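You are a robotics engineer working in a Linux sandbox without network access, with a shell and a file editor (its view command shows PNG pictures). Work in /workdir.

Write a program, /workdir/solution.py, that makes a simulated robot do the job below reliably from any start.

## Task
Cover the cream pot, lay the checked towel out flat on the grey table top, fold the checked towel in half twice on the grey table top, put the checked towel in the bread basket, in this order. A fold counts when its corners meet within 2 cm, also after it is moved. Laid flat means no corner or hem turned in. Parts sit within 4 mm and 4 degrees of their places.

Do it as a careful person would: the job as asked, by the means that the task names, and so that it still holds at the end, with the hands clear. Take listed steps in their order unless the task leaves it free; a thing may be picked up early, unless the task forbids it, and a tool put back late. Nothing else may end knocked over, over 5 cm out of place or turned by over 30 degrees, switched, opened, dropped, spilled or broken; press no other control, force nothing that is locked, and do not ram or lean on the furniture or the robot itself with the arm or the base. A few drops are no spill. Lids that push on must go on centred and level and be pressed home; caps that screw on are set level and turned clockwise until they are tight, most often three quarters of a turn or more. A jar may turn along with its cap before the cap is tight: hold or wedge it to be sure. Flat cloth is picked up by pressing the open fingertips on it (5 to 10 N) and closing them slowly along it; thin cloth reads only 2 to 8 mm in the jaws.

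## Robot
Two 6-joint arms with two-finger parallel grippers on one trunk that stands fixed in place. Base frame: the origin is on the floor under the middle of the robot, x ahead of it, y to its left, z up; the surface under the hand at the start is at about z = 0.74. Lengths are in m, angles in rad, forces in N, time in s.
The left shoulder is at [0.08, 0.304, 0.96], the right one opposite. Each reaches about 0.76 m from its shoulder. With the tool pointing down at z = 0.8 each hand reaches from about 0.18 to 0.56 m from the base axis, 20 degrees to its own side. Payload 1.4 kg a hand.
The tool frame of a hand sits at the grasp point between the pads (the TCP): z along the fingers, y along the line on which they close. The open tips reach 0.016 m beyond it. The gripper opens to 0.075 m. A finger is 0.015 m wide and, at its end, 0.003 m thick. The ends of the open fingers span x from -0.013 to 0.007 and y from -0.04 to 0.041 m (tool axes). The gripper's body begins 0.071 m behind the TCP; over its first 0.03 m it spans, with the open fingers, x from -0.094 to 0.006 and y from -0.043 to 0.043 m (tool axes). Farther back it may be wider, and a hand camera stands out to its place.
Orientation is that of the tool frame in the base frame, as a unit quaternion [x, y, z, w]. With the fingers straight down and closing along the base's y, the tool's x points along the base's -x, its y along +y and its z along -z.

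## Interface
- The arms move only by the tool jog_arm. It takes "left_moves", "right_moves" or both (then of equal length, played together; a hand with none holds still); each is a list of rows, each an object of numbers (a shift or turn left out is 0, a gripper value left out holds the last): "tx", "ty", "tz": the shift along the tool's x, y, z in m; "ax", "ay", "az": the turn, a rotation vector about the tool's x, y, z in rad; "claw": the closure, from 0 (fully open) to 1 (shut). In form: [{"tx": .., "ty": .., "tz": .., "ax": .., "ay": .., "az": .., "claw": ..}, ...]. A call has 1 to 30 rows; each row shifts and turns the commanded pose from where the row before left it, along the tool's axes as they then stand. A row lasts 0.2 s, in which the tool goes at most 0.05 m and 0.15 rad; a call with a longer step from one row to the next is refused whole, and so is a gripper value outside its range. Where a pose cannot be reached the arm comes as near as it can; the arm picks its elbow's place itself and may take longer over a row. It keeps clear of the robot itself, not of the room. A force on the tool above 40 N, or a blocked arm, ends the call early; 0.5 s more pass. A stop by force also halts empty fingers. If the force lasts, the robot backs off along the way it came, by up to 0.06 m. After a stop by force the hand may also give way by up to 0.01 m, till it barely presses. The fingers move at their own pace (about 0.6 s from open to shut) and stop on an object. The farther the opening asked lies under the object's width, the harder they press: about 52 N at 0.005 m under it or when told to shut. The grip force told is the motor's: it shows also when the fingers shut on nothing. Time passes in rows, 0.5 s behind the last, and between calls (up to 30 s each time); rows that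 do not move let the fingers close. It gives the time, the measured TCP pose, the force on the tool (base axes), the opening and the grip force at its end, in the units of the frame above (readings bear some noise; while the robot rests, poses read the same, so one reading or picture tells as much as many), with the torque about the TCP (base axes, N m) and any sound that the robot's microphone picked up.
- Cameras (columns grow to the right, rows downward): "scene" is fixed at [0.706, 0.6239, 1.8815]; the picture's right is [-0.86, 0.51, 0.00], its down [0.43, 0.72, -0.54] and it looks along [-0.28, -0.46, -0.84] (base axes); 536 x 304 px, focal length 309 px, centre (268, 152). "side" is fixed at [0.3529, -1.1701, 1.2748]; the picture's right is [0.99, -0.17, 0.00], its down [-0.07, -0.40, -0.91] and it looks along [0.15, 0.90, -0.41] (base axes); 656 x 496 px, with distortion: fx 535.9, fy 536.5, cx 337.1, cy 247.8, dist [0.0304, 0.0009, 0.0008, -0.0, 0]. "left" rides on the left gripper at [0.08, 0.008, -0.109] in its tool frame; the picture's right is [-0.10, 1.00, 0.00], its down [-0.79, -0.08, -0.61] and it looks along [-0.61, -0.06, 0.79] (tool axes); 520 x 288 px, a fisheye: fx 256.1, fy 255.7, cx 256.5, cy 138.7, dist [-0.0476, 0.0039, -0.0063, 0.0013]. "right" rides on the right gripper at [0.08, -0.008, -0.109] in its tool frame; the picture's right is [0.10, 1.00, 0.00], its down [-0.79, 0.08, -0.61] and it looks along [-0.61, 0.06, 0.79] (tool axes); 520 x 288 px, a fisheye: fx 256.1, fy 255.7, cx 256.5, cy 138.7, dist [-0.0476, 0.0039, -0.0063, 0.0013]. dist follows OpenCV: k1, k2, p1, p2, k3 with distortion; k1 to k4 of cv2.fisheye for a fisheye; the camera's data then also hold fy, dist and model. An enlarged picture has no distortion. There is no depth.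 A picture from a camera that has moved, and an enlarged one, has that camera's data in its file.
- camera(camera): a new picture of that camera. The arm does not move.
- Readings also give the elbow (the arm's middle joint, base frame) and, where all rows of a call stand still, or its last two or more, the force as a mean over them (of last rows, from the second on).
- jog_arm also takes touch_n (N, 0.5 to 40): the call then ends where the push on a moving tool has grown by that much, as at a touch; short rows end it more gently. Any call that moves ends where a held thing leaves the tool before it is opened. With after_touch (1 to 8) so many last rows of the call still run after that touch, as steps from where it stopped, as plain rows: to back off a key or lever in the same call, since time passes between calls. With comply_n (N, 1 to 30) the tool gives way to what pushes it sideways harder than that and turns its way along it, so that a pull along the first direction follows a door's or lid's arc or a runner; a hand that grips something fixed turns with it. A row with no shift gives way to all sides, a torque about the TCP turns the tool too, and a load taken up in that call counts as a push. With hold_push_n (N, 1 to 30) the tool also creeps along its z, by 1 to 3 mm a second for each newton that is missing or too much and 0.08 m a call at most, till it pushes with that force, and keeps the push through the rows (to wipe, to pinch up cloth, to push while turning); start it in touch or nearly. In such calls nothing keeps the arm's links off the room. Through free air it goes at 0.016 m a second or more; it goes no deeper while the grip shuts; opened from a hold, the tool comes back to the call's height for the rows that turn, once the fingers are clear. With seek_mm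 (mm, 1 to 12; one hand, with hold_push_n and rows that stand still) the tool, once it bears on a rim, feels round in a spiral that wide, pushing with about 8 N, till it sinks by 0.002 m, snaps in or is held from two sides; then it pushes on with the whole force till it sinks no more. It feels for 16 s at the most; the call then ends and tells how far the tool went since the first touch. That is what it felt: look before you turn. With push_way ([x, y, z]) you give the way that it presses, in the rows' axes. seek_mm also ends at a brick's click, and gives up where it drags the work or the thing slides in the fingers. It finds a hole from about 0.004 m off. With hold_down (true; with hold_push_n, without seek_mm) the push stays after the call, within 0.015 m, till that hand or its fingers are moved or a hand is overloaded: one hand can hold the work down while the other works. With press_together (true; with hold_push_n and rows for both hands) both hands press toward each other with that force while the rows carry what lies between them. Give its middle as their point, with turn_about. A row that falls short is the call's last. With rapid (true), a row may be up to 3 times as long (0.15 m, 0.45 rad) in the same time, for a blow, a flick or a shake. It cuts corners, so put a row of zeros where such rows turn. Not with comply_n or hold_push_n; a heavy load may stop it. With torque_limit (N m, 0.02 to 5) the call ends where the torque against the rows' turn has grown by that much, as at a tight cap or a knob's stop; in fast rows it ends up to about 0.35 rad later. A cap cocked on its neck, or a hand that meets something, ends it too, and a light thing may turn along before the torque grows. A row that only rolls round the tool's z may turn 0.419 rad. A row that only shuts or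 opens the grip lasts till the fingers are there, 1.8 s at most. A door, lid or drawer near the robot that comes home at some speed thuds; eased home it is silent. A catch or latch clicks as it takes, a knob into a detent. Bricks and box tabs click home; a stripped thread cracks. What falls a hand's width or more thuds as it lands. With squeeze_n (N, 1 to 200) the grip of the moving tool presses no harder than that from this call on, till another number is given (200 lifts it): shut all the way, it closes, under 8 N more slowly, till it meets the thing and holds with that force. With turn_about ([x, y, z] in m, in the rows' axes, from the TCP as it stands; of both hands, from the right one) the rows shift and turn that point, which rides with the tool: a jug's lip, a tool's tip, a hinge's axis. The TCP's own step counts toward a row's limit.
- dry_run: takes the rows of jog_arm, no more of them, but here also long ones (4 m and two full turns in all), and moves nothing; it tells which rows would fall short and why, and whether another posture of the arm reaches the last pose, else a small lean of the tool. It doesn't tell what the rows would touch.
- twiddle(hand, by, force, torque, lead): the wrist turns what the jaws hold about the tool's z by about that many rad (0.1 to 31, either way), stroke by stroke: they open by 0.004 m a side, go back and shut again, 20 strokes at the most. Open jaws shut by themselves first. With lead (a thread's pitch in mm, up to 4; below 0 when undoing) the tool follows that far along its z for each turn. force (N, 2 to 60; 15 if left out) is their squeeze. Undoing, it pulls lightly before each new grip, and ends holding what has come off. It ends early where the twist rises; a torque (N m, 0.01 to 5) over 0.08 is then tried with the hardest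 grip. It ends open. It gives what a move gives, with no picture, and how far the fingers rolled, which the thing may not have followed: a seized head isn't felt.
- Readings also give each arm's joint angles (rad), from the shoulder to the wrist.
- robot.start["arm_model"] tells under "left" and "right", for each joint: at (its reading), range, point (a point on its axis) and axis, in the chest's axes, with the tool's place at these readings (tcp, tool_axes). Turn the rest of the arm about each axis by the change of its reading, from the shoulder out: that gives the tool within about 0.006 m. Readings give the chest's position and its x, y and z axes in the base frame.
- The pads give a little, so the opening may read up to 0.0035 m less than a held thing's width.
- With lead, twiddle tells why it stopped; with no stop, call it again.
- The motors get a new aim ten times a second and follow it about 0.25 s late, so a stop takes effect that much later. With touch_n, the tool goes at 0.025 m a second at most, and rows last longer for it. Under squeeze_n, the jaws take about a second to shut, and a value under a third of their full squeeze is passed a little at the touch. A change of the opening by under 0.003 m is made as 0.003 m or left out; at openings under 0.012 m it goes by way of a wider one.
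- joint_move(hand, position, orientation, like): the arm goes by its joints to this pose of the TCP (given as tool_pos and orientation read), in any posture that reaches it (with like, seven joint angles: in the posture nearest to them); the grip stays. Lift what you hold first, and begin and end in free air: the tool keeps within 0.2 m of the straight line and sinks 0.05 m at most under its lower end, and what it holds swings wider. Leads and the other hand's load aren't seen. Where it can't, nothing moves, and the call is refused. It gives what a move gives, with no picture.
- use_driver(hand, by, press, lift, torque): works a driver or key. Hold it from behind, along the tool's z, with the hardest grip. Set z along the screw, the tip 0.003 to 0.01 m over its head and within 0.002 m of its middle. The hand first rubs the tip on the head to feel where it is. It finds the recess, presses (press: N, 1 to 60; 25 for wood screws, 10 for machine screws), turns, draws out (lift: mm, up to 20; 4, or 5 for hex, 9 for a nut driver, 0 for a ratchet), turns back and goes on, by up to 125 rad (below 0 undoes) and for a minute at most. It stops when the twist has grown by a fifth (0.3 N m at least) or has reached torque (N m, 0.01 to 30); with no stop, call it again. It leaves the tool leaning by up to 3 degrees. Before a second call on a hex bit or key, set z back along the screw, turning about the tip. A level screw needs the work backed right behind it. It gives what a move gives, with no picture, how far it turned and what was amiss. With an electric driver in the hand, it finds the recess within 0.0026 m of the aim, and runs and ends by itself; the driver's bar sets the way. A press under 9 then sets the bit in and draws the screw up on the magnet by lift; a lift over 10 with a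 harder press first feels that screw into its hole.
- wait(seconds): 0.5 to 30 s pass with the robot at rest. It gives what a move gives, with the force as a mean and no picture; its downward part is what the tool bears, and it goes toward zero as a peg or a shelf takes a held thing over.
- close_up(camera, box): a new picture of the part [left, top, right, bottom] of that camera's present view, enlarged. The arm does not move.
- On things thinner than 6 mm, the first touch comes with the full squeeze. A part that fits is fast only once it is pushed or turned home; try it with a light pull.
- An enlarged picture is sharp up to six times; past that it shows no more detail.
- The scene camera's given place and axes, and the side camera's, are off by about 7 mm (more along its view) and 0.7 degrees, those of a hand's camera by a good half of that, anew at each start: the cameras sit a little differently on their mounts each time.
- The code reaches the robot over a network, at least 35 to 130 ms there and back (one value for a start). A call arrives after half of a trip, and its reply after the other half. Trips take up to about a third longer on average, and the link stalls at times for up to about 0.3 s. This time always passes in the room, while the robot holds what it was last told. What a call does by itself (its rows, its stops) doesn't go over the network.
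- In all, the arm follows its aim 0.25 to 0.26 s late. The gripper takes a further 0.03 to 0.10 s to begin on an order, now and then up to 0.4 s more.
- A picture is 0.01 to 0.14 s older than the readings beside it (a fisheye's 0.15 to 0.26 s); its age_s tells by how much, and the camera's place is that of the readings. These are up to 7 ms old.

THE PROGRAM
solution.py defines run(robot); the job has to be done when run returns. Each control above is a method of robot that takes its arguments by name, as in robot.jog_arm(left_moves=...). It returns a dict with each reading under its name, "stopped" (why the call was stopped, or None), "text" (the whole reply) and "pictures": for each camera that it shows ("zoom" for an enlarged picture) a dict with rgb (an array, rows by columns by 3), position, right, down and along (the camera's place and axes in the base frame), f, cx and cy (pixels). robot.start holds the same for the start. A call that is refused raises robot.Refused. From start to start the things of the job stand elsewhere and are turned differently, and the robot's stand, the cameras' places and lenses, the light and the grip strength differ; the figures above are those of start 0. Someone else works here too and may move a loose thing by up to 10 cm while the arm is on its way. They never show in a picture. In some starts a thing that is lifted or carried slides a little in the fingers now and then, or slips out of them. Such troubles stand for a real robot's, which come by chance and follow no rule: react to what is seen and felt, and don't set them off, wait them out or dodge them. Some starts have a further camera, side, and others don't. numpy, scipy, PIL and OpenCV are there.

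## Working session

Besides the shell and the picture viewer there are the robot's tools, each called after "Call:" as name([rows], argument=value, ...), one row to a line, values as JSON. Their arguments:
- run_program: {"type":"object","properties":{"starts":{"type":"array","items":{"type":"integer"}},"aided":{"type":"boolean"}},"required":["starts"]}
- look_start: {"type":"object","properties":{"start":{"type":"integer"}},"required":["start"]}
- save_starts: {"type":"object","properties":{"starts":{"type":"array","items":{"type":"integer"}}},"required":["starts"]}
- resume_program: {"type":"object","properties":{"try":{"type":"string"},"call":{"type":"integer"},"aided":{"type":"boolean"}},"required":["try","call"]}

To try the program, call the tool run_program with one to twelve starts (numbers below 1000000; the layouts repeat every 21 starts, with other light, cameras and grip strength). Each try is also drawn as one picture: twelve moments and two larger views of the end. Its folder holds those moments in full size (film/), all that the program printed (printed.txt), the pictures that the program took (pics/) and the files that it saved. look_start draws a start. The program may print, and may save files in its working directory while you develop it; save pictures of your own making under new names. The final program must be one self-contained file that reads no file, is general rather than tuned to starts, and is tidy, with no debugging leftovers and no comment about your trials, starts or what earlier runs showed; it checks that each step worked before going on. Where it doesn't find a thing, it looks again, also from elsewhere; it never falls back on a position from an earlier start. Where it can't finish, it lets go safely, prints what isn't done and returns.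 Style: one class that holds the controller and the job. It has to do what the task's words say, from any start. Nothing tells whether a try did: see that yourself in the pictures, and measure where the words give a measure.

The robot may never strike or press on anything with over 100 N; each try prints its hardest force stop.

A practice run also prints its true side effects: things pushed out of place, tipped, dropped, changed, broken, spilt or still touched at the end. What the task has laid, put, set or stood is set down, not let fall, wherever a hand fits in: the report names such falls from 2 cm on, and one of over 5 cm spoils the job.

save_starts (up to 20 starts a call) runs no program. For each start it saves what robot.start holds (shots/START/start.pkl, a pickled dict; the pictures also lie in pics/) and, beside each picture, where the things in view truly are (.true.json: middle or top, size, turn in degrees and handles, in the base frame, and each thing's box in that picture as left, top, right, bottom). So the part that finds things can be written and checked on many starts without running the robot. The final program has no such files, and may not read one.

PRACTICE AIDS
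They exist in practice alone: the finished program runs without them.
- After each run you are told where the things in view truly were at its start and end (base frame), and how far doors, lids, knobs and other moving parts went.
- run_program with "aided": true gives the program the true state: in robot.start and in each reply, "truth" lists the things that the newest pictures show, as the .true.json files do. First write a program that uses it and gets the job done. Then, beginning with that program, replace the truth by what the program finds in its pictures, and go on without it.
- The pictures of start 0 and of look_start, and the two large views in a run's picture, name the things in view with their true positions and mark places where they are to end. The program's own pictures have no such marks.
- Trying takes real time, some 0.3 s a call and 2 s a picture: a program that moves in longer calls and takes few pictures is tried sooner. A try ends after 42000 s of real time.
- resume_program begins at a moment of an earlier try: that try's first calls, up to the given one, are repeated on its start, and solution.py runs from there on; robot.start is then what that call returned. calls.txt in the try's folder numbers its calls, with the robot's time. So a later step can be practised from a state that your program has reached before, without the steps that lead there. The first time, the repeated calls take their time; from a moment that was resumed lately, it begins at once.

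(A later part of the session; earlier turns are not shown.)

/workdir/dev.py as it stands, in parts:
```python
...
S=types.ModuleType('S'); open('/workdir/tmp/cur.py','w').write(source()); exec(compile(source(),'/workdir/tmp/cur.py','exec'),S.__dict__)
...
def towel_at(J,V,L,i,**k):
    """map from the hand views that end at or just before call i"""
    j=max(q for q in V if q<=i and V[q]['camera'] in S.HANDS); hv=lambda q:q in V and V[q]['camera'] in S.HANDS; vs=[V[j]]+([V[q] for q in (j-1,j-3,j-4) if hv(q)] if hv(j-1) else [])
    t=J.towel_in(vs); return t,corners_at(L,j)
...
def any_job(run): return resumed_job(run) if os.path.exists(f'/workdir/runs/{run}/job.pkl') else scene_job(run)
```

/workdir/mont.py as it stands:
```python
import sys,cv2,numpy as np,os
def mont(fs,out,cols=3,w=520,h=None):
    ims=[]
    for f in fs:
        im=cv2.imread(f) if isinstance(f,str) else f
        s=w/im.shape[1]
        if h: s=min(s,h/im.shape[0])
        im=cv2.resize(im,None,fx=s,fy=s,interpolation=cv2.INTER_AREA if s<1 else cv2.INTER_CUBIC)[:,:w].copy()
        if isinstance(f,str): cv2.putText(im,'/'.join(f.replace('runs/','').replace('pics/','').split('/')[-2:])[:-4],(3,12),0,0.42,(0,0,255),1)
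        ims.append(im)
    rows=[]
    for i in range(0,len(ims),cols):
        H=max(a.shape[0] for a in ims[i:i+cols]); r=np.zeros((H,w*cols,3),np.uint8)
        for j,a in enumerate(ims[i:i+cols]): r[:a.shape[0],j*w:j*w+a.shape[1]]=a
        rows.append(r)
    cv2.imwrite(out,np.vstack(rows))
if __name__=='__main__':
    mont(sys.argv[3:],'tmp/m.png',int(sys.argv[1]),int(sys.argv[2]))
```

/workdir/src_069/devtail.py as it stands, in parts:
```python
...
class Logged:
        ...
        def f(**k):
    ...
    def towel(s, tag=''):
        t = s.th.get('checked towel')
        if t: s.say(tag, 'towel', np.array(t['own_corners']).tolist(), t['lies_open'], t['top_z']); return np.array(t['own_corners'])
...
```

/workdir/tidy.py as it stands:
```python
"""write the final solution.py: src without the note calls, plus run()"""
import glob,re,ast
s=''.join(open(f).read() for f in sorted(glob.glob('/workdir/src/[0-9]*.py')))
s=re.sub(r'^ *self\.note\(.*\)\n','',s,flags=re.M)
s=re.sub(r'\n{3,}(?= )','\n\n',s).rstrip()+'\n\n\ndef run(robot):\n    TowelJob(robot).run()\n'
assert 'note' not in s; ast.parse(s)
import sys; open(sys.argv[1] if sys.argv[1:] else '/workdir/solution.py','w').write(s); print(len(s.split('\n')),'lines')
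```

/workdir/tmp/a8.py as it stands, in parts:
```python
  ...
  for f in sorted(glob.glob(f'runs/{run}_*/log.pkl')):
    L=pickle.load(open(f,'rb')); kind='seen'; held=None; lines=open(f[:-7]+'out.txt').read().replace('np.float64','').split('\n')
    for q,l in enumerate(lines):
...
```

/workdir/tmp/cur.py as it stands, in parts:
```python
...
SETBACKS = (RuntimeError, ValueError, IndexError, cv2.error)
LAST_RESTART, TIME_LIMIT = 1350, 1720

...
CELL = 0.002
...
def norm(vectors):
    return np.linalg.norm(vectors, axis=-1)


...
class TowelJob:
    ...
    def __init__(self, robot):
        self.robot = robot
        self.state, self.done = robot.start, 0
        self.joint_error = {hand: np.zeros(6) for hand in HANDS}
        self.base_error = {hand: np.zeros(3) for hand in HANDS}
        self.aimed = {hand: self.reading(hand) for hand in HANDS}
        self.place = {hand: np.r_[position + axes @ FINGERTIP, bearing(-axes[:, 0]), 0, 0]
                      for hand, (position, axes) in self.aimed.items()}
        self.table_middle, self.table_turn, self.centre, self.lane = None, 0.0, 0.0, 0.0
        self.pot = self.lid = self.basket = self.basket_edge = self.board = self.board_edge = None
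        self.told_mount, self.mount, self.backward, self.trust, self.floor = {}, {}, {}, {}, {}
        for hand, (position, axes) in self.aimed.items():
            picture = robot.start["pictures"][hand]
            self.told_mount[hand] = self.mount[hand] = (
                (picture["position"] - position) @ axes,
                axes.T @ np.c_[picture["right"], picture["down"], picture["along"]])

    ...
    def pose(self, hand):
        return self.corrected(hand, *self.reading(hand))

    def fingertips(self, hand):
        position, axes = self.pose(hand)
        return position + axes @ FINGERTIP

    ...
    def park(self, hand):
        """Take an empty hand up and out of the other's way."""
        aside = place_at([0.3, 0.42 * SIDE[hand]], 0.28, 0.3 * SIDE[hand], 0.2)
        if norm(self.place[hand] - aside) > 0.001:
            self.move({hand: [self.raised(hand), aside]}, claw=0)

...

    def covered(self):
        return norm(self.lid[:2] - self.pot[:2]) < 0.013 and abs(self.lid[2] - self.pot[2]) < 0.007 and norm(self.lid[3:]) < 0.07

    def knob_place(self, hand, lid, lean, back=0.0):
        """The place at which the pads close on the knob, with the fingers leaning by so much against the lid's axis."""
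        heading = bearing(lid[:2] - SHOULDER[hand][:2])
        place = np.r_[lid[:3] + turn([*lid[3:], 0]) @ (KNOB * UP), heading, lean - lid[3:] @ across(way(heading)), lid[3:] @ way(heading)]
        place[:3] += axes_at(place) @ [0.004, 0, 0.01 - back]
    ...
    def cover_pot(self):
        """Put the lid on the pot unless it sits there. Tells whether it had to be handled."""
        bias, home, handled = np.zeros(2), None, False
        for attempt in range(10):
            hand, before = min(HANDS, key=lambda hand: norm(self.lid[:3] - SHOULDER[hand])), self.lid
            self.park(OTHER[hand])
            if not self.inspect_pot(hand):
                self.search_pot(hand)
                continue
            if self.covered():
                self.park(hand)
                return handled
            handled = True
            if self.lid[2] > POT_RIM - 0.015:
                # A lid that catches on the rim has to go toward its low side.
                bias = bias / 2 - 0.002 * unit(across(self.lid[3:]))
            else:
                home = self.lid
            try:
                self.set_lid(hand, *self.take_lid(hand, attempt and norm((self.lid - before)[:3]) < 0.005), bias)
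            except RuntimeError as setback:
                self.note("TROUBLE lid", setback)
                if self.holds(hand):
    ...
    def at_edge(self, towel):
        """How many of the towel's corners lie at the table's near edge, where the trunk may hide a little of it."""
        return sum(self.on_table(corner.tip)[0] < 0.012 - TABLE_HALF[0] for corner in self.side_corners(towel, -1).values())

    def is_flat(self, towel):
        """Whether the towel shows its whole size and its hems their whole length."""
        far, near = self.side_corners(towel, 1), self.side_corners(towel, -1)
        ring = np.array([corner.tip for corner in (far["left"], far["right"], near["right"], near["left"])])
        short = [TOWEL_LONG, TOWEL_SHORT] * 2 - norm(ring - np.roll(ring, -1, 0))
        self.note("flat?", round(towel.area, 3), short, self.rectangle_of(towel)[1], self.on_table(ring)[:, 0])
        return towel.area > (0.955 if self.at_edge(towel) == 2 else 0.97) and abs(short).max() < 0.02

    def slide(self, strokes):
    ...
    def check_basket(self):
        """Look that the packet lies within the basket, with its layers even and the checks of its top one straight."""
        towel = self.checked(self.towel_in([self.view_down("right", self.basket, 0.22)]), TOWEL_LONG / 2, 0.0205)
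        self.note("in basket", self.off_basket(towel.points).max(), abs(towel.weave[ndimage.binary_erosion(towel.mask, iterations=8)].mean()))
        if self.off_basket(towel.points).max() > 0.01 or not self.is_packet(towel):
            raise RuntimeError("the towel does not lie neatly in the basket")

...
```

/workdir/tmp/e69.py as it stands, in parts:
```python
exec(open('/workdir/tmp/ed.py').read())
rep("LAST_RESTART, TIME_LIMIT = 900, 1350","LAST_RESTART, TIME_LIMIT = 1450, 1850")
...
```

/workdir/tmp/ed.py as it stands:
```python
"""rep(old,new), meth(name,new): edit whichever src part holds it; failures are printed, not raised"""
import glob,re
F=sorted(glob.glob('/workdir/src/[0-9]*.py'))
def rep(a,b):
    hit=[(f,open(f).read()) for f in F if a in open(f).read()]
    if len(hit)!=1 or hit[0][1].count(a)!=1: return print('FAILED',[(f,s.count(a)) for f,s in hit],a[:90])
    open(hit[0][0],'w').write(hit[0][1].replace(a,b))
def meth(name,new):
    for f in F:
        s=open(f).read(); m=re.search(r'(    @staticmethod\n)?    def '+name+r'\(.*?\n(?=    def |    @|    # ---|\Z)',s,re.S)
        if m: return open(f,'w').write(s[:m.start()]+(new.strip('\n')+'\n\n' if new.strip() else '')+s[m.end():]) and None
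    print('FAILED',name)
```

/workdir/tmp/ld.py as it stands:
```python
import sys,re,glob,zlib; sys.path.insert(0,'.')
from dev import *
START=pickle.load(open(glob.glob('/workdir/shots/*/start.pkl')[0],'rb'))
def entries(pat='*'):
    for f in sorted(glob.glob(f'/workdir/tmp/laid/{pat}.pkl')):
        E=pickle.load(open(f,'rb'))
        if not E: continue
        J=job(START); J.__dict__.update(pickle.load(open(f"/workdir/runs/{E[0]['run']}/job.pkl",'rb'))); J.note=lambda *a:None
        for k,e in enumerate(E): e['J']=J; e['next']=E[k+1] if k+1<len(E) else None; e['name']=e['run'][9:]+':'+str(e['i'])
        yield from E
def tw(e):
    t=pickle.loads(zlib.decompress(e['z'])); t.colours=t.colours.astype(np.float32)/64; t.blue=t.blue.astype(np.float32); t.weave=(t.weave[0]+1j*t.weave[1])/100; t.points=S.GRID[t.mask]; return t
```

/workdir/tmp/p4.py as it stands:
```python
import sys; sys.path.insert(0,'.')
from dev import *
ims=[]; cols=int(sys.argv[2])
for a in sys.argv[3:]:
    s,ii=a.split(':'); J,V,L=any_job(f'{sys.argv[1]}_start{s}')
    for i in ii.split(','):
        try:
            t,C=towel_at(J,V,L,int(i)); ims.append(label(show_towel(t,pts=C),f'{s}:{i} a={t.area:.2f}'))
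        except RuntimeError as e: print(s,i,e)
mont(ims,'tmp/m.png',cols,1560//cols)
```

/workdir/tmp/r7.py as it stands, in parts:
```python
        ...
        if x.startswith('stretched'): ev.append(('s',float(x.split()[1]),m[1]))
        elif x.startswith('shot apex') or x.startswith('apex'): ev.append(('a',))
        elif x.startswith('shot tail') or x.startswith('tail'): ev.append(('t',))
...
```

```bash
cd /workdir; for d in runs/069*; do echo "== $d $(stat -c %y $d/out.txt | cut -c12-16)"; grep -h "COVERED\|FLAT\|FOLDED\|TROUBLE\|in basket\|scooped\|gripped\|done\|Traceback\|Error" $d/out.txt | sed 's/np.float64//g' | cut -c1-150; done
```

```text
== runs/069_start189 15:26
[63 82s 247r] COVERED
[408 685s 4578r] FLAT
[432 725s 4784r] FOLDED 0.517 [ 7.5 14.4]
[454 760s 4994r] shot2 gripped 0.0036
[471 793s 5219r] FOLDED 0.252 [12.  6.]
[484 816s 5293r] scooped 0.0 0.2 [0.305 0.138]
[488 823s 5317r] FOLDED 0.282 [17.4 31.7]
[488 823s 5317r] TROUBLE the corners of the fold do not meet
[498 839s 5350r] COVERED
[684 1174s 7219r] FLAT
[707 1213s 7441r] FOLDED 0.517 [ 5.2 14.7]
[732 1250s 7663r] shot2 gripped 0.004
[749 1282s 7896r] FOLDED 0.251 [12.1  4. ]
[762 1306s 7985r] scooped 0.0032 0.2 [0.307 0.135]
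[771 1325s 8209r] FOLDED 0.283 [15.4 21.6]
[771 1325s 8209r] in basket -0.01642179284218505 0.8590254836355558
The job is done.
== runs/069_start190 13:53
[65 85s 281r] COVERED
[194 310s 1723r] FLAT
[218 341s 1895r] FOLDED 0.53 [10.  17.1]
[237 374s 2086r] shot2 gripped 0.0034
[253 405s 2288r] FOLDED 0.264 [14.5  9.8]
[266 430s 2374r] scooped 0.0032 0.0 [0.393 0.067]
[275 449s 2569r] FOLDED 0.283 [14.  18.6]
[275 449s 2569r] in basket -0.01752122409024974 0.857739617801996
The job is done.
== runs/069_start193 15:57
[66 93s 312r] COVERED
[113 190s 1083r] TROUBLE a move fell short (stopped in row 8 (left hand): the held thing left the tool; the commanded pose is now the measured one)
[281 493s 3109r] FLAT
[305 526s 3330r] FOLDED 0.515 [ 6.8 10.3]
[327 562s 3606r] shot2 gripped 0.0037
[344 594s 3926r] FOLDED 0.262 [16.   3.9]
[357 619s 3997r] scooped 0.003 0.0 [ 0.333 -0.074]
[366 638s 4187r] FOLDED 0.295 [20.2 24.4]
[366 638s 4187r] TROUBLE the corners of the fold do not meet
[376 655s 4229r] COVERED
[542 948s 5687r] FLAT
[573 988s 5885r] FOLDED 0.514 [ 7. 10.]
[601 1031s 6213r] shot2 gripped 0.003
[618 1062s 6409r] FOLDED 0.26 [10.6 10.4]
[630 1087s 6486r] scooped 0.0033 0.0 [ 0.338 -0.088]
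[639 1106s 6698r] FOLDED 0.302 [22.2 26. ]
[639 1106s 6698r] TROUBLE the corners of the fold do not meet
[649 1122s 6740r] COVERED
[832 1477s 9241r] FLAT
[856 1510s 9414r] FOLDED 0.512 [7. 8.]
[883 1552s 9843r] shot2 gripped 0.0022
[886 1560s 9919r] shot2 gripped 0.0026
[889 1568s 9988r] shot2 gripped 0.0026
[891 1569s 10003r] TROUBLE the jaws do not catch the ridge
Not done: fold it twice, put it in the basket (the jaws do not catch the ridge).
== runs/069_start194 13:57
[65 86s 293r] COVERED
[196 329s 1898r] FLAT
[221 369s 2119r] FOLDED 0.519 [ 9. 12.]
[240 401s 2331r] shot2 gripped 0.0032
[257 432s 2542r] FOLDED 0.268 [17.2 12.3]
[270 458s 2635r] scooped 0.0032 0.0 [0.384 0.068]
[279 476s 2828r] FOLDED 0.276 [10.4 20.1]
[279 476s 2828r] in basket -0.02188674080978925 0.8972394049054977
The job is done.
== runs/069_start196 13:55
[63 84s 285r] COVERED
[194 310s 1829r] FLAT
[219 342s 2037r] FOLDED 0.54 [13. 14.]
[241 374s 2244r] shot2 gripped 0.0036
[257 404s 2462r] FOLDED 0.264 [14.4  3.7]
[270 429s 2541r] scooped 0.0033 0.0 [0.387 0.07 ]
[279 447s 2735r] FOLDED 0.274 [12.1 14.7]
[279 447s 2735r] in basket -0.018731413138288674 0.8822466876152283
The job is done.
== runs/069_start198 15:44
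[68 88s 301r] COVERED
[186 304s 1747r] TROUBLE a move fell short (stopped in row 9 (left hand): the held thing left the tool; the commanded pose is now the measured one)
[411 700s 4544r] TROUBLE a move fell short (out of reach)
[564 946s 5633r] FLAT
[589 987s 5796r] FOLDED 0.521 [ 8.7 14.3]
[612 1023s 6031r] shot2 gripped 0.0031
[629 1056s 6306r] FOLDED 0.262 [10.2 12.3]
[642 1080s 6383r] scooped 0.0032 0.0 [0.394 0.075]
[651 1098s 6556r] FOLDED 0.279 [15.4 17.3]
[651 1098s 6556r] in basket -0.014847408126800854 0.9000881423443302
[692 1148s 6722r] TROUBLE the lid had come off, so the steps are out of order
[701 1161s 6763r] COVERED
[827 1412s 8506r] FLAT
[852 1453s 8734r] FOLDED 0.534 [12.2 15.4]
[874 1489s 9001r] shot2 gripped 0.0023
[877 1496s 9084r] shot2 gripped 0.0032
[894 1529s 9320r] FOLDED 0.421 [ 77.6 151.3]
[894 1529s 9320r] TROUBLE the corners of the fold do not meet
Not done: fold it twice, put it in the basket (the corners of the fold do not meet).
== runs/069_start199 14:57
[65 85s 282r] COVERED
[523 901s 5559r] FLAT
[548 942s 5734r] FOLDED 0.523 [ 7. 20.]
[567 970s 5873r] shot2 gripped 0.0035
[583 1002s 6166r] FOLDED 0.264 [10.4 15.3]
[596 1026s 6268r] scooped 0.0032 0.0 [0.391 0.069]
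[605 1043s 6455r] FOLDED 0.277 [11.5 18. ]
[605 1043s 6455r] in basket -0.019082021380313022 0.8925587236439961
The job is done.
== runs/069_start200 13:57
[67 91s 304r] COVERED
[205 338s 1860r] FLAT
[236 380s 2087r] FOLDED 0.528 [ 9. 14.]
[272 426s 2331r] shot2 gripped 0.0035
[289 457s 2558r] FOLDED 0.261 [13.2  8.4]
[302 483s 2655r] scooped 0.003 0.0 [0.384 0.074]
[311 502s 2865r] FOLDED 0.286 [18.2 19.9]
[311 502s 2865r] in basket -0.01619543933791101 0.8784033907224755
The job is done.
== runs/069_start202 14:55
[65 84s 270r] COVERED
[193 318s 1800r] FLAT
[218 357s 1999r] FOLDED 0.523 [11.1 10.1]
[229 378s 2126r] TROUBLE the lower layer has not followed
[239 395s 2179r] COVERED
[505 873s 5376r] FLAT
[530 913s 5571r] FOLDED 0.528 [11.  10.8]
[551 947s 5746r] shot2 gripped 0.0034
[568 978s 5956r] FOLDED 0.254 [12.3  4.1]
[581 1002s 6055r] scooped 0.0032 0.0 [0.34  0.084]
[590 1020s 6303r] FOLDED 0.283 [13.  22.2]
[590 1020s 6303r] in basket -0.013743733557356475 0.8843424209340602
The job is done.
== runs/069_start205 14:16
[65 88s 286r] COVERED
[300 510s 2836r] FLAT
[332 557s 3192r] FOLDED 0.533 [13.2  8.2]
[353 592s 3449r] shot2 gripped 0.0038
[370 626s 3778r] FOLDED 0.264 [14.9  6.2]
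[384 651s 3880r] scooped 0.0032 0.0 [0.381 0.147]
[393 671s 4047r] FOLDED 0.285 [16.7 19. ]
[393 671s 4047r] in basket -0.01692179389030432 0.8999570217605953
The job is done.
== runs/069_start207 15:45
[99 131s 415r] COVERED
[255 436s 2493r] FLAT
[285 484s 2775r] FOLDED 0.514 [8.9 9.8]
[296 506s 2939r] TROUBLE the lower layer has not followed
[306 524s 3012r] COVERED
[492 955s 6197r] TROUBLE the towel has slipped from the jaws
[680 1296s 8264r] FLAT
[705 1338s 8539r] FOLDED 0.51 [9. 6.]
[728 1376s 8764r] shot2 gripped 0.0019
[731 1379s 8797r] shot2 gripped 0.0027
[748 1413s 9070r] FOLDED 0.251 [12.4  8.5]
[761 1439s 9150r] scooped 0.003 0.15000000000000002 [0.308 0.078]
[770 1458s 9318r] FOLDED 0.289 [21.7 26.8]
[770 1458s 9318r] TROUBLE the corners of the fold do not meet
Not done: put it in the basket (the corners of the fold do not meet).
== runs/069_start208 16:45
[63 86s 273r] COVERED
[272 463s 3006r] FLAT
[297 504s 3246r] FOLDED 0.531 [12.  10.2]
[316 537s 3500r] shot2 gripped 0.0032
[333 569s 3783r] FOLDED 0.261 [14.1  5.7]
[346 594s 3887r] scooped 0.0032 0.0 [0.335 0.086]
[355 613s 4047r] FOLDED 0.292 [20.5 18.2]
[355 613s 4047r] TROUBLE the corners of the fold do not meet
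[365 628s 4081r] COVERED
Not done: lay the towel flat, fold it twice, put it in the basket (the towel does not lie flat).
```

```bash
cd /workdir && python3 tidy.py && grep -h "inspected\|lid near\|lid held\|lid grip\|pot near" runs/069_start198/out.txt | cut -c1-150; echo; for d in runs/069*; do echo $d; grep -h "inspected" $d/out.txt | tail -n +2 | cut -c1-120; done; echo; grep -h "ROUND\|LAY\|flat?\|stretched\|TROUBLE\|COVERED\|slide" runs/069_start208/out.txt | sed 's/np.float64//g; s/np\.//g; s/_//g' | cut -c1-175 | sed -n '/628s/,$p'
```

```text
1639 lines
[32 46s 167r] inspected [ 0.635  0.185  0.803  0.    -0.   ] [ 0.693  0.307  0.755 -0.003  0.18 ] 1.0 0.97
[37 52s 181r] lid near [0.691 0.31  0.75  0.012 0.188] 1.0 1.0
[40 56s 190r] lid grip 0.0207 [0.001 0.    0.   ]
[43 59s 204r] lid held [ 0.64   0.281  0.82  -0.018  0.019] 1.0 [-0.004 -0.001  0.002]
[47 63s 219r] pot near [ 0.632  0.183  0.798  0.    -0.   ] 1.0 [-3.685 -2.269 -4.82 ]
[51 66s 231r] pot near [ 0.631  0.183  0.796  0.    -0.   ] 0.71 [-0.341  0.252 -2.139]
[67 84s 293r] inspected [ 0.631  0.183  0.796  0.    -0.   ] [ 0.637  0.185  0.803  0.002 -0.04 ] 1 1.0
[658 1108s 6585r] inspected [ 0.631  0.183  0.796  0.    -0.   ] [ 0.636  0.185  0.803  0.005 -0.042] 1 1.0
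[663 1114s 6600r] lid near [ 0.632  0.188  0.802 -0.002 -0.056] 1.0 0.63
[667 1118s 6614r] lid grip 0.0205 [ 0.002  0.    -0.   ]
[670 1122s 6630r] lid held [ 0.65   0.279  0.839 -0.007  0.011] 1.0 [-0.002 -0.     0.003]
[674 1126s 6647r] pot near [ 0.633  0.185  0.799  0.    -0.   ] 0.57 [2.068 1.746 2.758]
[691 1144s 6713r] inspected [ 0.633  0.185  0.799  0.    -0.   ] [ 0.637  0.186  0.803 -0.003 -0.043] 1 1.0
[700 1158s 6755r] inspected [ 0.633  0.185  0.799  0.    -0.   ] [ 0.636  0.185  0.803 -0.002 -0.042] 1 1.0

runs/069_start189
[62 79s 242r] inspected [0.533 0.282 0.8   0.    0.   ] [ 0.535  0.281  0.802 -0.025 -0.036] 1 1.0
[497 836s 5344r] inspected [0.533 0.282 0.8   0.    0.   ] [ 0.534  0.283  0.802  0.007 -0.056] 1 1.0
[778 1334s 8233r] inspected [0.533 0.282 0.8   0.    0.   ] [ 0.535  0.283  0.802  0.006 -0.058] 1 1.0
runs/069_start190
[64 81s 273r] inspected [0.631 0.079 0.804 0.    0.   ] [ 0.63   0.082  0.804 -0.015 -0.03 ] 1 1.0
[282 460s 2597r] inspected [0.631 0.079 0.804 0.    0.   ] [ 0.629  0.081  0.804 -0.013 -0.03 ] 1 1.0
runs/069_start193
[65 90s 304r] inspected [ 0.584 -0.07   0.805  0.     0.   ] [ 0.581 -0.074  0.807  0.023 -0.018] 1 0.99
[375 651s 4222r] inspected [ 0.584 -0.07   0.805  0.     0.   ] [ 0.58  -0.074  0.806  0.024 -0.014] 1 0.99
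[648 1119s 6733r] inspected [ 0.584 -0.07   0.805  0.     0.   ] [ 0.58  -0.074  0.807  0.024 -0.013] 1 0.99
runs/069_start194
[64 83s 285r] inspected [0.63  0.085 0.804 0.    0.   ] [ 0.631  0.087  0.803 -0.014 -0.028] 1 1.0
[286 487s 2859r] inspected [0.63  0.085 0.804 0.    0.   ] [ 0.631  0.086  0.803 -0.009 -0.028] 1 1.0
runs/069_start196
[62 80s 278r] inspected [0.629 0.084 0.803 0.    0.   ] [ 0.631  0.086  0.804 -0.    -0.027] 1 1.0
[286 458s 2765r] inspected [0.629 0.084 0.803 0.    0.   ] [ 0.63   0.086  0.805  0.005 -0.028] 1 1.0
runs/069_start198
[67 84s 293r] inspected [ 0.631  0.183  0.796  0.    -0.   ] [ 0.637  0.185  0.803  0.002 -0.04 ] 1 1.0
[658 1108s 6585r] inspected [ 0.631  0.183  0.796  0.    -0.   ] [ 0.636  0.185  0.803  0.005 -0.042] 1 1.0
[691 1144s 6713r] inspected [ 0.633  0.185  0.799  0.    -0.   ] [ 0.637  0.186  0.803 -0.003 -0.043] 1 1.0
[700 1158s 6755r] inspected [ 0.633  0.185  0.799  0.    -0.   ] [ 0.636  0.185  0.803 -0.002 -0.042] 1 1.0
runs/069_start199
[64 82s 274r] inspected [0.632 0.181 0.798 0.    0.   ] [ 0.631  0.182  0.799 -0.021 -0.019] 1 1.0
[612 1054s 6481r] inspected [0.632 0.181 0.798 0.    0.   ] [ 0.631  0.181  0.799 -0.02  -0.019] 1 1.0
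runs/069_start200
[66 87s 296r] inspected [0.631 0.085 0.803 0.    0.   ] [ 0.633  0.086  0.802 -0.006 -0.027] 1 1.0
[318 513s 2898r] inspected [0.631 0.085 0.803 0.    0.   ] [ 0.632  0.085  0.802 -0.007 -0.027] 1 1.0
runs/069_start202
[64 81s 263r] inspected [0.582 0.133 0.805 0.    0.   ] [ 0.584  0.134  0.806 -0.012 -0.016] 1 0.99
[238 392s 2172r] inspected [0.582 0.133 0.805 0.    0.   ] [ 0.583  0.133  0.806 -0.014 -0.02 ] 1 1.0
[597 1031s 6328r] inspected [0.582 0.133 0.805 0.    0.   ] [ 0.583  0.133  0.806 -0.018 -0.022] 1 1.0
runs/069_start205
[64 85s 280r] inspected [0.629 0.282 0.804 0.    0.   ] [ 0.63   0.284  0.804  0.009 -0.027] 1 1.0
[400 682s 4069r] inspected [0.629 0.282 0.804 0.    0.   ] [ 0.63   0.283  0.804  0.012 -0.022] 1 1.0
runs/069_start207
[64 88s 291r] inspected [ 0.531  0.182  0.806  0.    -0.   ] [ 0.533  0.183  0.809  0.009 -0.071] 1 1.0
[98 128s 408r] inspected [ 0.529  0.183  0.806  0.    -0.   ] [ 0.53   0.182  0.808 -0.043 -0.053] 1 1.0
[305 520s 3004r] inspected [ 0.529  0.183  0.806  0.    -0.   ] [ 0.531  0.183  0.808 -0.014 -0.061] 1 1.0
runs/069_start208
[62 82s 265r] inspected [0.58  0.133 0.803 0.    0.   ] [ 0.584  0.133  0.804 -0.001 -0.021] 1 1.0
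[364 625s 4074r] inspected [0.58  0.133 0.803 0.    0.   ] [ 0.584  0.133  0.805  0.01  -0.025] 1 1.0

[365 628s 4081r] COVERED
[379 650s 4135r] flat? 0.289 [0.302 0.084 0.294 0.086] [0.005 0.01  0.006 0.008] [-0.021 -0.027 -0.273 -0.265]
[379 650s 4135r] ROUND 0.29 [] []
[417 735s 4724r] stretched 0.466
[433 777s 5048r] stretched 0.449
[449 818s 5341r] stretched 0.439
[471 863s 5659r] stretched 0.451
[487 901s 5862r] stretched 0.446
[503 942s 6241r] stretched 0.564
[520 972s 6465r] stretched 0.414
[520 972s 6465r] LAY 0.414 toward
[531 985s 6531r] flat? 0.634 [0.026 0.08  0.04  0.214] [0.022 0.024 0.095 0.032] [-0.13  -0.029 -0.279 -0.246]
[531 985s 6531r] ROUND 0.63 [((0.63), True, True, False)] [(-0.33), (0.31), (0.86), (0.65)]
[557 1028s 6812r] stretched 0.434
[557 1028s 6812r] LAY 0.434 toward
[568 1044s 6879r] flat? 0.685 [0.018 0.13  0.004 0.082] [0.038 0.017 0.02  0.009] [-0.042 -0.077 -0.277 -0.288]
[568 1044s 6879r] ROUND 0.69 [((0.79), True, False, True), ((0.66), False, False, False)] [(0.5), (-0.14), (-1.53), (-0.39), (0.35)]
[586 1076s 7079r] stretched 0.428
[586 1076s 7079r] LAY 0.428 toward
[597 1088s 7151r] flat? 0.368 [0.044 0.29  0.026 0.171] [0.036 0.093 0.022 0.011] [-0.118 -0.223 -0.263 -0.274]
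[597 1088s 7151r] ROUND 0.37 [] [(-1.12), (0.56), (-0.73), (0.25)]
[620 1141s 7499r] stretched 0.491
[635 1181s 7786r] stretched 0.514
[658 1233s 8241r] stretched 0.514
[674 1271s 8578r] stretched 0.506
[690 1313s 8955r] stretched 0.52
[705 1351s 9304r] stretched 0.493
[720 1389s 9624r] stretched 0.492
[736 1430s 9956r] stretched 0.568
[753 1460s 10227r] stretched 0.441
[753 1460s 10227r] LAY 0.441 toward
[764 1473s 10304r] flat? 0.613 [0.071 0.144 0.052 0.095] [0.033 0.052 0.014 0.006] [-0.038 -0.093 -0.279 -0.272]
[764 1473s 10304r] ROUND 0.61 [((0.67), True, False, False), ((0.39), True, False, False)] [(-1.0), (-0.39), (-1.03), (-0.8), (0.13), (0.8)]
[781 1508s 10513r] stretched 0.369
[797 1548s 10809r] stretched 0.55
[814 1579s 11071r] stretched 0.339
[830 1618s 11373r] stretched 0.298
[846 1658s 11662r] stretched 0.324
[862 1697s 11968r] stretched 0.323
[877 1738s 12380r] stretched 0.494
[892 1774s 12667r] stretched 0.565
[909 1805s 12894r] stretched 0.45
[909 1805s 12894r] LAY 0.45 toward
[920 1817s 12958r] flat? 0.58 [-0.004  0.191  0.016  0.095] [0.085 0.02  0.025 0.023] [-0.052 -0.134 -0.265 -0.284]
```

View /workdir/runs/069_start208/film.png

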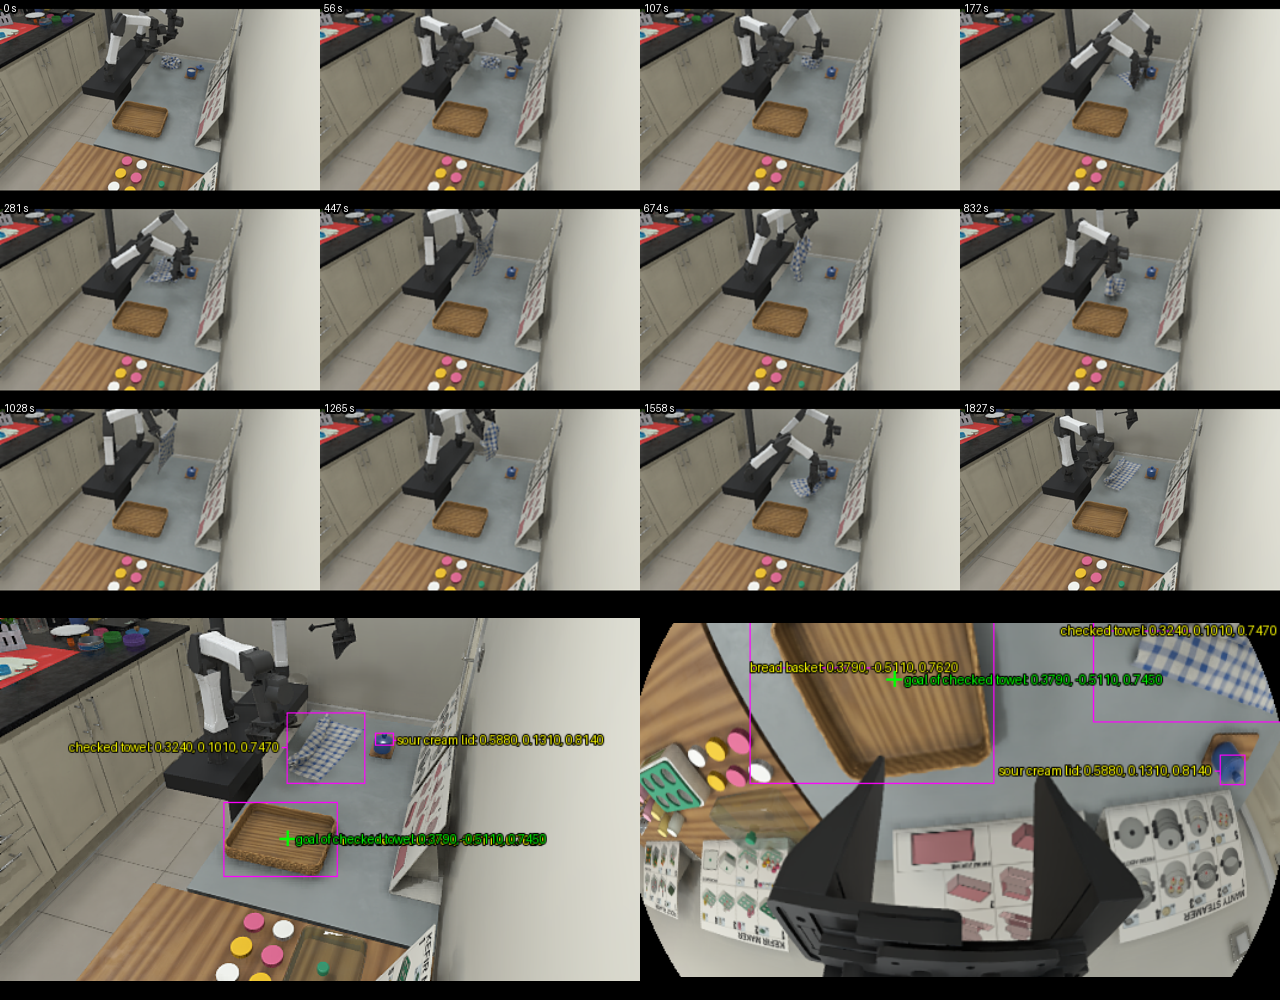

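```bash
cd /workdir && export OMP_NUM_THREADS=1; timeout 200 python3 tmp/p4.py 069 4 189:684 190:194 194:196 196:194 199:523 200:205 202:505 205:300 2>&1 | tail -5; for s in 189 190 194 196 199 200 202 205; do grep -B1 "FLAT" runs/069_start$s/out.txt | grep "flat?" | tail -1 | cut -c1-130; done
```

```text
[684 1174s 7219r] flat? 0.991 [-0.006  0.006 -0.008  0.02 ] [0.003 0.004 0.012 0.006] [-0.029 -0.017 -0.341 -0.339]
[194 310s 1723r] flat? 1.01 [ 0.006  0.002 -0.008 -0.002] [0.008 0.004 0.009 0.004] [-0.006 -0.005 -0.333 -0.339]
[196 329s 1898r] flat? 0.989 [ 0.014  0.01  -0.004 -0.004] [0.029 0.012 0.009 0.015] [ 0.014 -0.001 -0.321 -0.32 ]
[194 310s 1829r] flat? 1.044 [ 0.004 -0.006 -0.006  0.006] [0.017 0.011 0.005 0.013] [-0.004  0.008 -0.328 -0.328]
[523 901s 5559r] flat? 1.017 [ 0.006  0.012 -0.012  0.013] [0.013 0.009 0.019 0.017] [-0.004 -0.014 -0.332 -0.321]
[205 338s 1860r] flat? 1.029 [ 0.004 -0.003 -0.005  0.011] [0.019 0.003 0.018 0.024] [ 0.008 -0.003 -0.335 -0.31 ]
[505 873s 5376r] flat? 1.014 [-0.008  0.018  0.004  0.004] [0.018 0.032 0.003 0.003] [ 0.     0.007 -0.305 -0.326]
[300 510s 2836r] flat? 1.019 [ 0.01  -0.006  0.012  0.002] [0.008 0.011 0.015 0.008] [-0.013 -0.003 -0.339 -0.342]
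```

View /workdir/tmp/m.png

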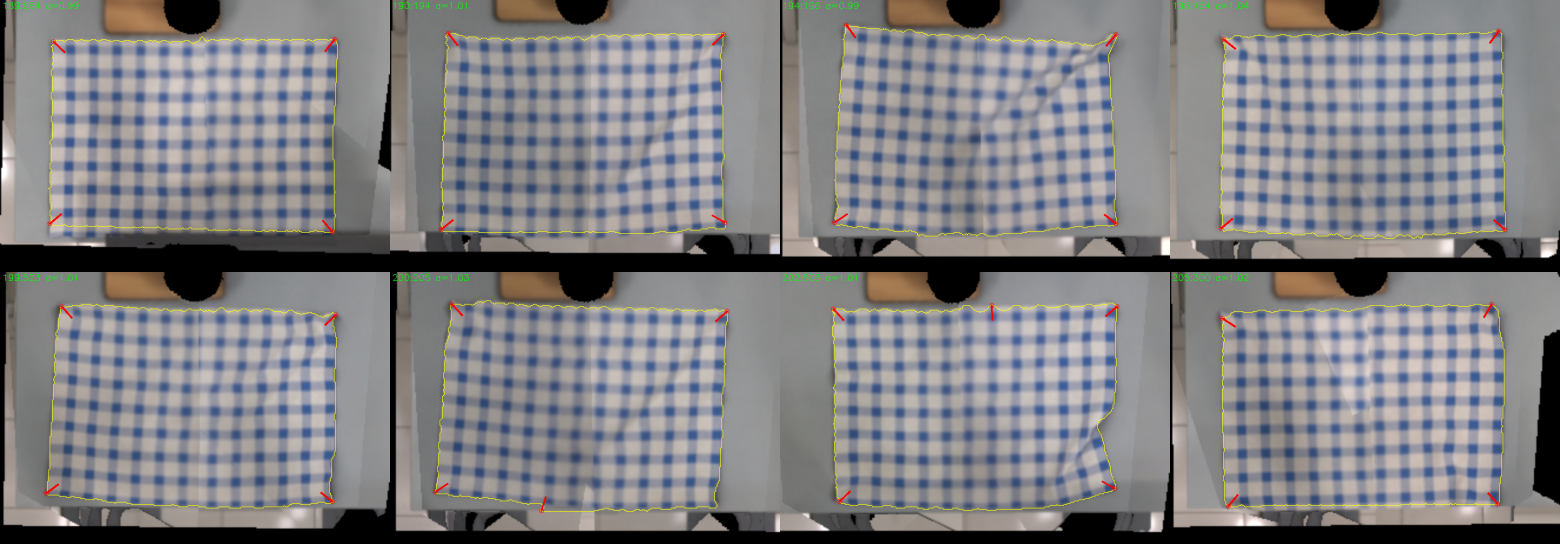

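```bash
cd /workdir && export OMP_NUM_THREADS=1; cat > tmp/r10.py <<'EOF'
import sys,re; sys.path.insert(0,'.')
from dev import *
for s,b in ((189,484),(189,762),(207,761),(202,581)):
    run=f'069_start{s}'; J,V,L=any_job(run); print(s,b)
    for i in range(b-4,b+1):
        n,k,r=L[i]
        if n!='jog_arm': continue
        J.state=r; f=J.fingertips('right'); pos,ax=J.pose('right')
        lower=f+min(((sg*ax[:,1]*r['right_grip_width']/2) for sg in (1,-1)),key=lambda v:v[2])
        print('  ',i,len(k.get('right_moves',[])),f.round(3),'lower z %.1f'%(1000*(lower[2]-.74)),'z axis',ax[:,2].round(2),r['right_force'],r['right_grip_width'],(r['stopped'] or '')[:40])
    del J,V,L
EOF
timeout 200 python3 tmp/r10.py; for d in runs/069*; do echo "$d: $(grep -h "stretched\|LAY\|FLAT\|TROUBLE\|shot apex" $d/out.txt | sed 's/^\[[^]]*\] //; s/stretched 0//; s/LAY [0-9.]* toward/T|/; s/LAY [0-9.]* away/A|/; s/shot apex/x/; s/TROUBLE.*/!!/' | tr '\n' ' ')"; done
```

```text
189 484
   480 14 [0.299 0.135 0.782] lower z 24.3 z axis [ 0.17  0.87 -0.46] [-0.1, -0.3, 2.0] 0.0399 
   481 2 [0.3   0.137 0.776] lower z 18.1 z axis [ 0.17  0.88 -0.45] [-0.5, -1.5, 0.6] 0.0399 
   482 3 [0.302 0.139 0.76 ] lower z 1.8 z axis [ 0.17  0.89 -0.43] [-1.7, -2.4, 4.1] 0.0397 
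   483 11 [0.328 0.185 0.76 ] lower z 1.6 z axis [ 0.18  0.89 -0.43] [-1.9, -3.1, 1.9] 0.0397 
   484 1 [0.325 0.187 0.756] lower z 16.0 z axis [ 0.18  0.88 -0.43] [-0.5, -1.1, 1.8] 0.0 
189 762
   758 14 [0.301 0.132 0.78 ] lower z 22.3 z axis [ 0.19  0.87 -0.46] [-1.7, -2.3, 1.7] 0.0401 
   759 2 [0.302 0.134 0.778] lower z 20.1 z axis [ 0.19  0.87 -0.46] [0.0, -0.6, 1.6] 0.0401 
   760 3 [0.303 0.136 0.76 ] lower z 1.6 z axis [ 0.19  0.88 -0.44] [-2.0, -3.7, 4.5] 0.0399 
   761 11 [0.33  0.182 0.76 ] lower z 1.5 z axis [ 0.2   0.88 -0.43] [-1.1, -3.5, 3.0] 0.0401 
   762 1 [0.327 0.182 0.757] lower z 15.9 z axis [ 0.2   0.88 -0.44] [-0.9, -2.0, 1.0] 0.0032 
207 761
   757 16 [0.309 0.072 0.781] lower z 23.3 z axis [ 0.13  0.88 -0.46] [-1.4, -1.8, 1.6] 0.0399 
   758 2 [0.303 0.077 0.778] lower z 20.1 z axis [ 0.12  0.88 -0.46] [-0.5, -1.1, 1.7] 0.0399 
   759 3 [0.301 0.08  0.762] lower z 3.9 z axis [ 0.11  0.9  -0.43] [-0.7, -3.2, 5.3] 0.0399 
   760 11 [0.325 0.129 0.762] lower z 4.2 z axis [ 0.13  0.9  -0.42] [0.5, -3.5, 4.3] 0.0399 
   761 1 [0.32  0.131 0.757] lower z 16.1 z axis [ 0.11  0.9  -0.43] [-0.8, -1.4, 1.9] 0.003 
202 581
   577 15 [0.336 0.081 0.781] lower z 23.5 z axis [ 0.28  0.85 -0.45] [-1.2, -1.9, 1.8] 0.04 
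   578 2 [0.337 0.082 0.777] lower z 19.3 z axis [ 0.29  0.84 -0.45] [-2.4, -0.6, 1.9] 0.04 
   579 3 [0.339 0.085 0.766] lower z 7.6 z axis [ 0.28  0.86 -0.42] [-2.5, -6.0, 6.2] 0.0396 
   580 11 [0.365 0.129 0.766] lower z 8.3 z axis [ 0.31  0.86 -0.41] [-1.9, -5.6, 5.6] 0.0398 
   581 1 [0.355 0.132 0.756] lower z 14.2 z axis [ 0.29  0.85 -0.44] [-0.9, -1.2, 1.5] 0.0032 
runs/069_start189: .574 x .445 T| .438 T| .425 T| .428 T| .439 T| .574 x x .416 T| .425 A| FLAT !! .509 .583 x x .429 T| .424 A| FLAT 
runs/069_start190: .578 x .431 T| .435 T| .431 A| FLAT 
runs/069_start193: .547 !! .559 x .432 T| .424 T| .437 T| .424 A| FLAT !! .582 x .421 T| .429 T| .445 T| .443 A| FLAT !! .548 x .457 T| .573 x .416 T| .431 A| FLAT !! 
runs/069_start194: .56 x .431 T| .429 T| .441 A| FLAT 
runs/069_start196: .574 x .44 T| .441 T| .434 A| FLAT 
runs/069_start198: .563 x .424 T| .423 T| !! .575 x x .423 T| .42 A| .42 A| .432 A| !! .426 T| .42 A| FLAT !! .444 .577 x .42 T| .442 A| FLAT !! 
runs/069_start199: .547 x .44 T| .427 T| .422 T| .428 T| .439 A| .579 x x .427 T| .426 T| .438 A| .423 T| .438 T| .424 T| .425 A| FLAT 
runs/069_start200: .582 x .434 T| .436 T| .438 A| FLAT 
runs/069_start202: .58 x .427 T| .442 T| .43 A| FLAT !! .438 T| .421 A| .439 .509 .553 x .443 T| .436 T| .418 A| FLAT 
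runs/069_start205: .577 x x .425 T| .423 T| .434 T| .422 T| .419 A| FLAT 
runs/069_start207: .432 .561 x .425 T| .438 T| .423 A| FLAT !! .437 .427 .427 .449 .404 .449 .479 .564 x .423 T| !! .555 x .428 T| .423 T| .417 A| .423 A| FLAT !! 
runs/069_start208: .547 x .558 x .431 T| .433 T| .423 T| .434 T| .424 A| FLAT !! .466 .449 .439 .451 .446 .564 x .414 T| .434 T| .428 T| .491 .514 .514 .506 .52 .493 .492 .568 x .441 T| .369 .55 x .339 .298 .324 .323 .494 .565 x .45 T| 
```

```bash
cd /workdir && export OMP_NUM_THREADS=1; cat > tmp/r11.py <<'EOF'
import sys,re,glob; sys.path.insert(0,'.')
from dev import *
from scipy import ndimage
def notch(t):
    hull=cv2.fillConvexPoly(np.zeros(t.mask.shape,np.uint8),cv2.convexHull(np.argwhere(t.mask)[:,::-1]),1)
    return (ndimage.distance_transform_edt(hull)*(t.seen&~t.mask)).max()*S.CELL
for f in sorted(glob.glob('runs/069*/out.txt'))[int(sys.argv[1])::2]:
    run=f.split('/')[1]; T=open(f).read(); J,V,L=any_job(run); out=[]
    for i in map(int,re.findall(r'\[(\d+) \S+ \S+\] FLAT',T)):
        t,_=towel_at(J,V,L,i); out.append((i,round(1000*notch(t))))
    print(run,out,flush=True); del J,V,L
EOF
timeout 150 python3 tmp/r11.py 0 & timeout 150 python3 tmp/r11.py 1; wait
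cat > tmp/r12.py <<'EOF'
import sys; sys.path.insert(0,'tmp')
from ld import *
exec(open('tmp/r11.py').read().split('for f in')[0])
print([(e['name'],round(1000*notch(t))) for e in entries('06[178]*') for t in [tw(e)] if t.area>.95 and e['J'].is_flat(t)])
EOF
timeout 100 python3 tmp/r12.py; ls runs/069_start190/pics | head -12; ls runs/069_start190/pics | wc -l; cat runs/069_start190/pics/$(ls runs/069_start190/pics | grep json | sed -n 6p) | head -c 600
```

```text
069_start190 [(194, 12)]
069_start194 [(196, 22)]
069_start189 [(408, 12), (684, 12)]
069_start198 [(564, 14), (827, 20)]
069_start193 [(281, 18), (542, 18), (832, 14)]
069_start200 [(205, 13)]
069_start196 [(194, 8)]
069_start205 [(300, 8)]
069_start199 [(523, 8)]
069_start208 [(272, 8)]
069_start202 [(193, 10), (505, 32)]
069_start207 [(255, 8), (680, 16)]
[('128:299', 12), ('130:304', 8), ('131:172', 12), ('133:287', 10), ('138:349', 10), ('141:172', 16), ('142:173', 12), ('143:348', 18), ('146:168', 12), ('153:467', 10), ('155:222', 12), ('155:519', 8), ('156:387', 12), ('157:212', 10), ('158:202', 16), ('160:225', 10), ('160:511', 14), ('166:199', 10), ('168:614', 12), ('170:217', 12), ('172:196', 12), ('172:447', 22), ('172:459', 10), ('174:456', 50), ('176:273', 10), ('180:543', 14), ('183:217', 12), ('183:491', 18), ('185:425', 16), ('186:233', 12), ('186:748', 10), ('188:352', 10)]
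000_left.json
000_left.png
000_right.json
000_right.png
000_scene.json
000_scene.png
000_side.json
000_side.png
002_left.json
002_left.png
003_right.json
003_right.png
154
{"position": [0.2727, -0.2305, 1.143], "right": [0.8767, 0.4612, 0.137], "down": [0.2628, -0.6978, 0.6664], "along": [0.4029, -0.5482, -0.7329], "f": 256.1, "cx": 256.5, "cy": 138.7, "fy": 255.7, "dist": [-0.0476, 0.0039, -0.0063, 0.0013], "model": "fisheye", "age_s": 0.181}
```

```bash
cd /workdir && export OMP_NUM_THREADS=1 && cat > tmp/e70.py <<'EOF'
exec(open('/workdir/tmp/ed.py').read())
rep("LAST_RESTART, TIME_LIMIT = 1350, 1720","LAST_RESTART, TIME_LIMIT = 3000, 3400")
rep("self.pot = self.lid = self.basket =","self.pot = self.lid = self.seated = self.basket =")
meth('covered','''
    def covered(self):
        """Whether the lid sits on the pot, or has not stirred since it was found to."""
        if self.seated is not None and norm((self.lid - self.seated)[:3]) < 0.004 and norm((self.lid - self.seated)[3:]) < 0.05:
            return True
        return norm(self.lid[:2] - self.pot[:2]) < 0.013 and abs(self.lid[2] - self.pot[2]) < 0.007 and norm(self.lid[3:]) < 0.07
''')
rep('''            if self.covered():
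                self.park(hand)
                return handled
            handled = True
''','''            if self.covered():
                self.seated = self.lid
                self.park(hand)
                return handled
            self.seated, handled = None, True
''')
rep('''        """Whether the towel shows its whole size and its hems their whole length."""
''','''        """Whether the towel shows its whole size, and its hems their whole length and no notch."""
''')
rep('''        return towel.area > (0.955 if self.at_edge(towel) == 2 else 0.97) and abs(short).max() < 0.02
''','''        hull = cv2.fillConvexPoly(np.zeros(towel.mask.shape, np.uint8), cv2.convexHull(np.argwhere(towel.mask)[:, ::-1]), 1)
        notch = (ndimage.distance_transform_edt(hull) * (towel.seen & ~towel.mask)).max() * CELL
        return towel.area > (0.955 if self.at_edge(towel) == 2 else 0.97) and abs(short).max() < 0.02 and notch < 0.025
''')
rep("TOWEL_LONG / 2, 0.0205)","TOWEL_LONG / 2, 0.019)")
EOF
python3 tmp/e70.py && python3 tidy.py && diff -r src_069 src; timeout 100 python3 tmp/p4.py 068 4 170:217 174:456 176:273 180:543 | tail -3
```

```text
1645 lines
diff -r src_069/00_head.py src/00_head.py
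22c22
< LAST_RESTART, TIME_LIMIT = 1350, 1720
---
> LAST_RESTART, TIME_LIMIT = 3000, 3400
215c215
<         self.pot = self.lid = self.basket = self.basket_edge = self.board = self.board_edge = None
---
>         self.pot = self.lid = self.seated = self.basket = self.basket_edge = self.board = self.board_edge = None
diff -r src_069/35_lid.py src/35_lid.py
24a25,27
>         """Whether the lid sits on the pot, or has not stirred since it was found to."""
>         if self.seated is not None and norm((self.lid - self.seated)[:3]) < 0.004 and norm((self.lid - self.seated)[3:]) < 0.05:
>             return True
115a119
>                 self.seated = self.lid
118c122
<             handled = True
---
>             self.seated, handled = None, True
diff -r src_069/40_towel.py src/40_towel.py
335c335
<         """Whether the towel shows its whole size and its hems their whole length."""
---
>         """Whether the towel shows its whole size, and its hems their whole length and no notch."""
340c340,342
<         return towel.area > (0.955 if self.at_edge(towel) == 2 else 0.97) and abs(short).max() < 0.02
---
>         hull = cv2.fillConvexPoly(np.zeros(towel.mask.shape, np.uint8), cv2.convexHull(np.argwhere(towel.mask)[:, ::-1]), 1)
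>         notch = (ndimage.distance_transform_edt(hull) * (towel.seen & ~towel.mask)).max() * CELL
>         return towel.area > (0.955 if self.at_edge(towel) == 2 else 0.97) and abs(short).max() < 0.02 and notch < 0.025
diff -r src_069/50_fold.py src/50_fold.py
232c232
<         towel = self.checked(self.towel_in([self.view_down("right", self.basket, 0.22)]), TOWEL_LONG / 2, 0.0205)
---
>         towel = self.checked(self.towel_in([self.view_down("right", self.basket, 0.22)]), TOWEL_LONG / 2, 0.019)
```

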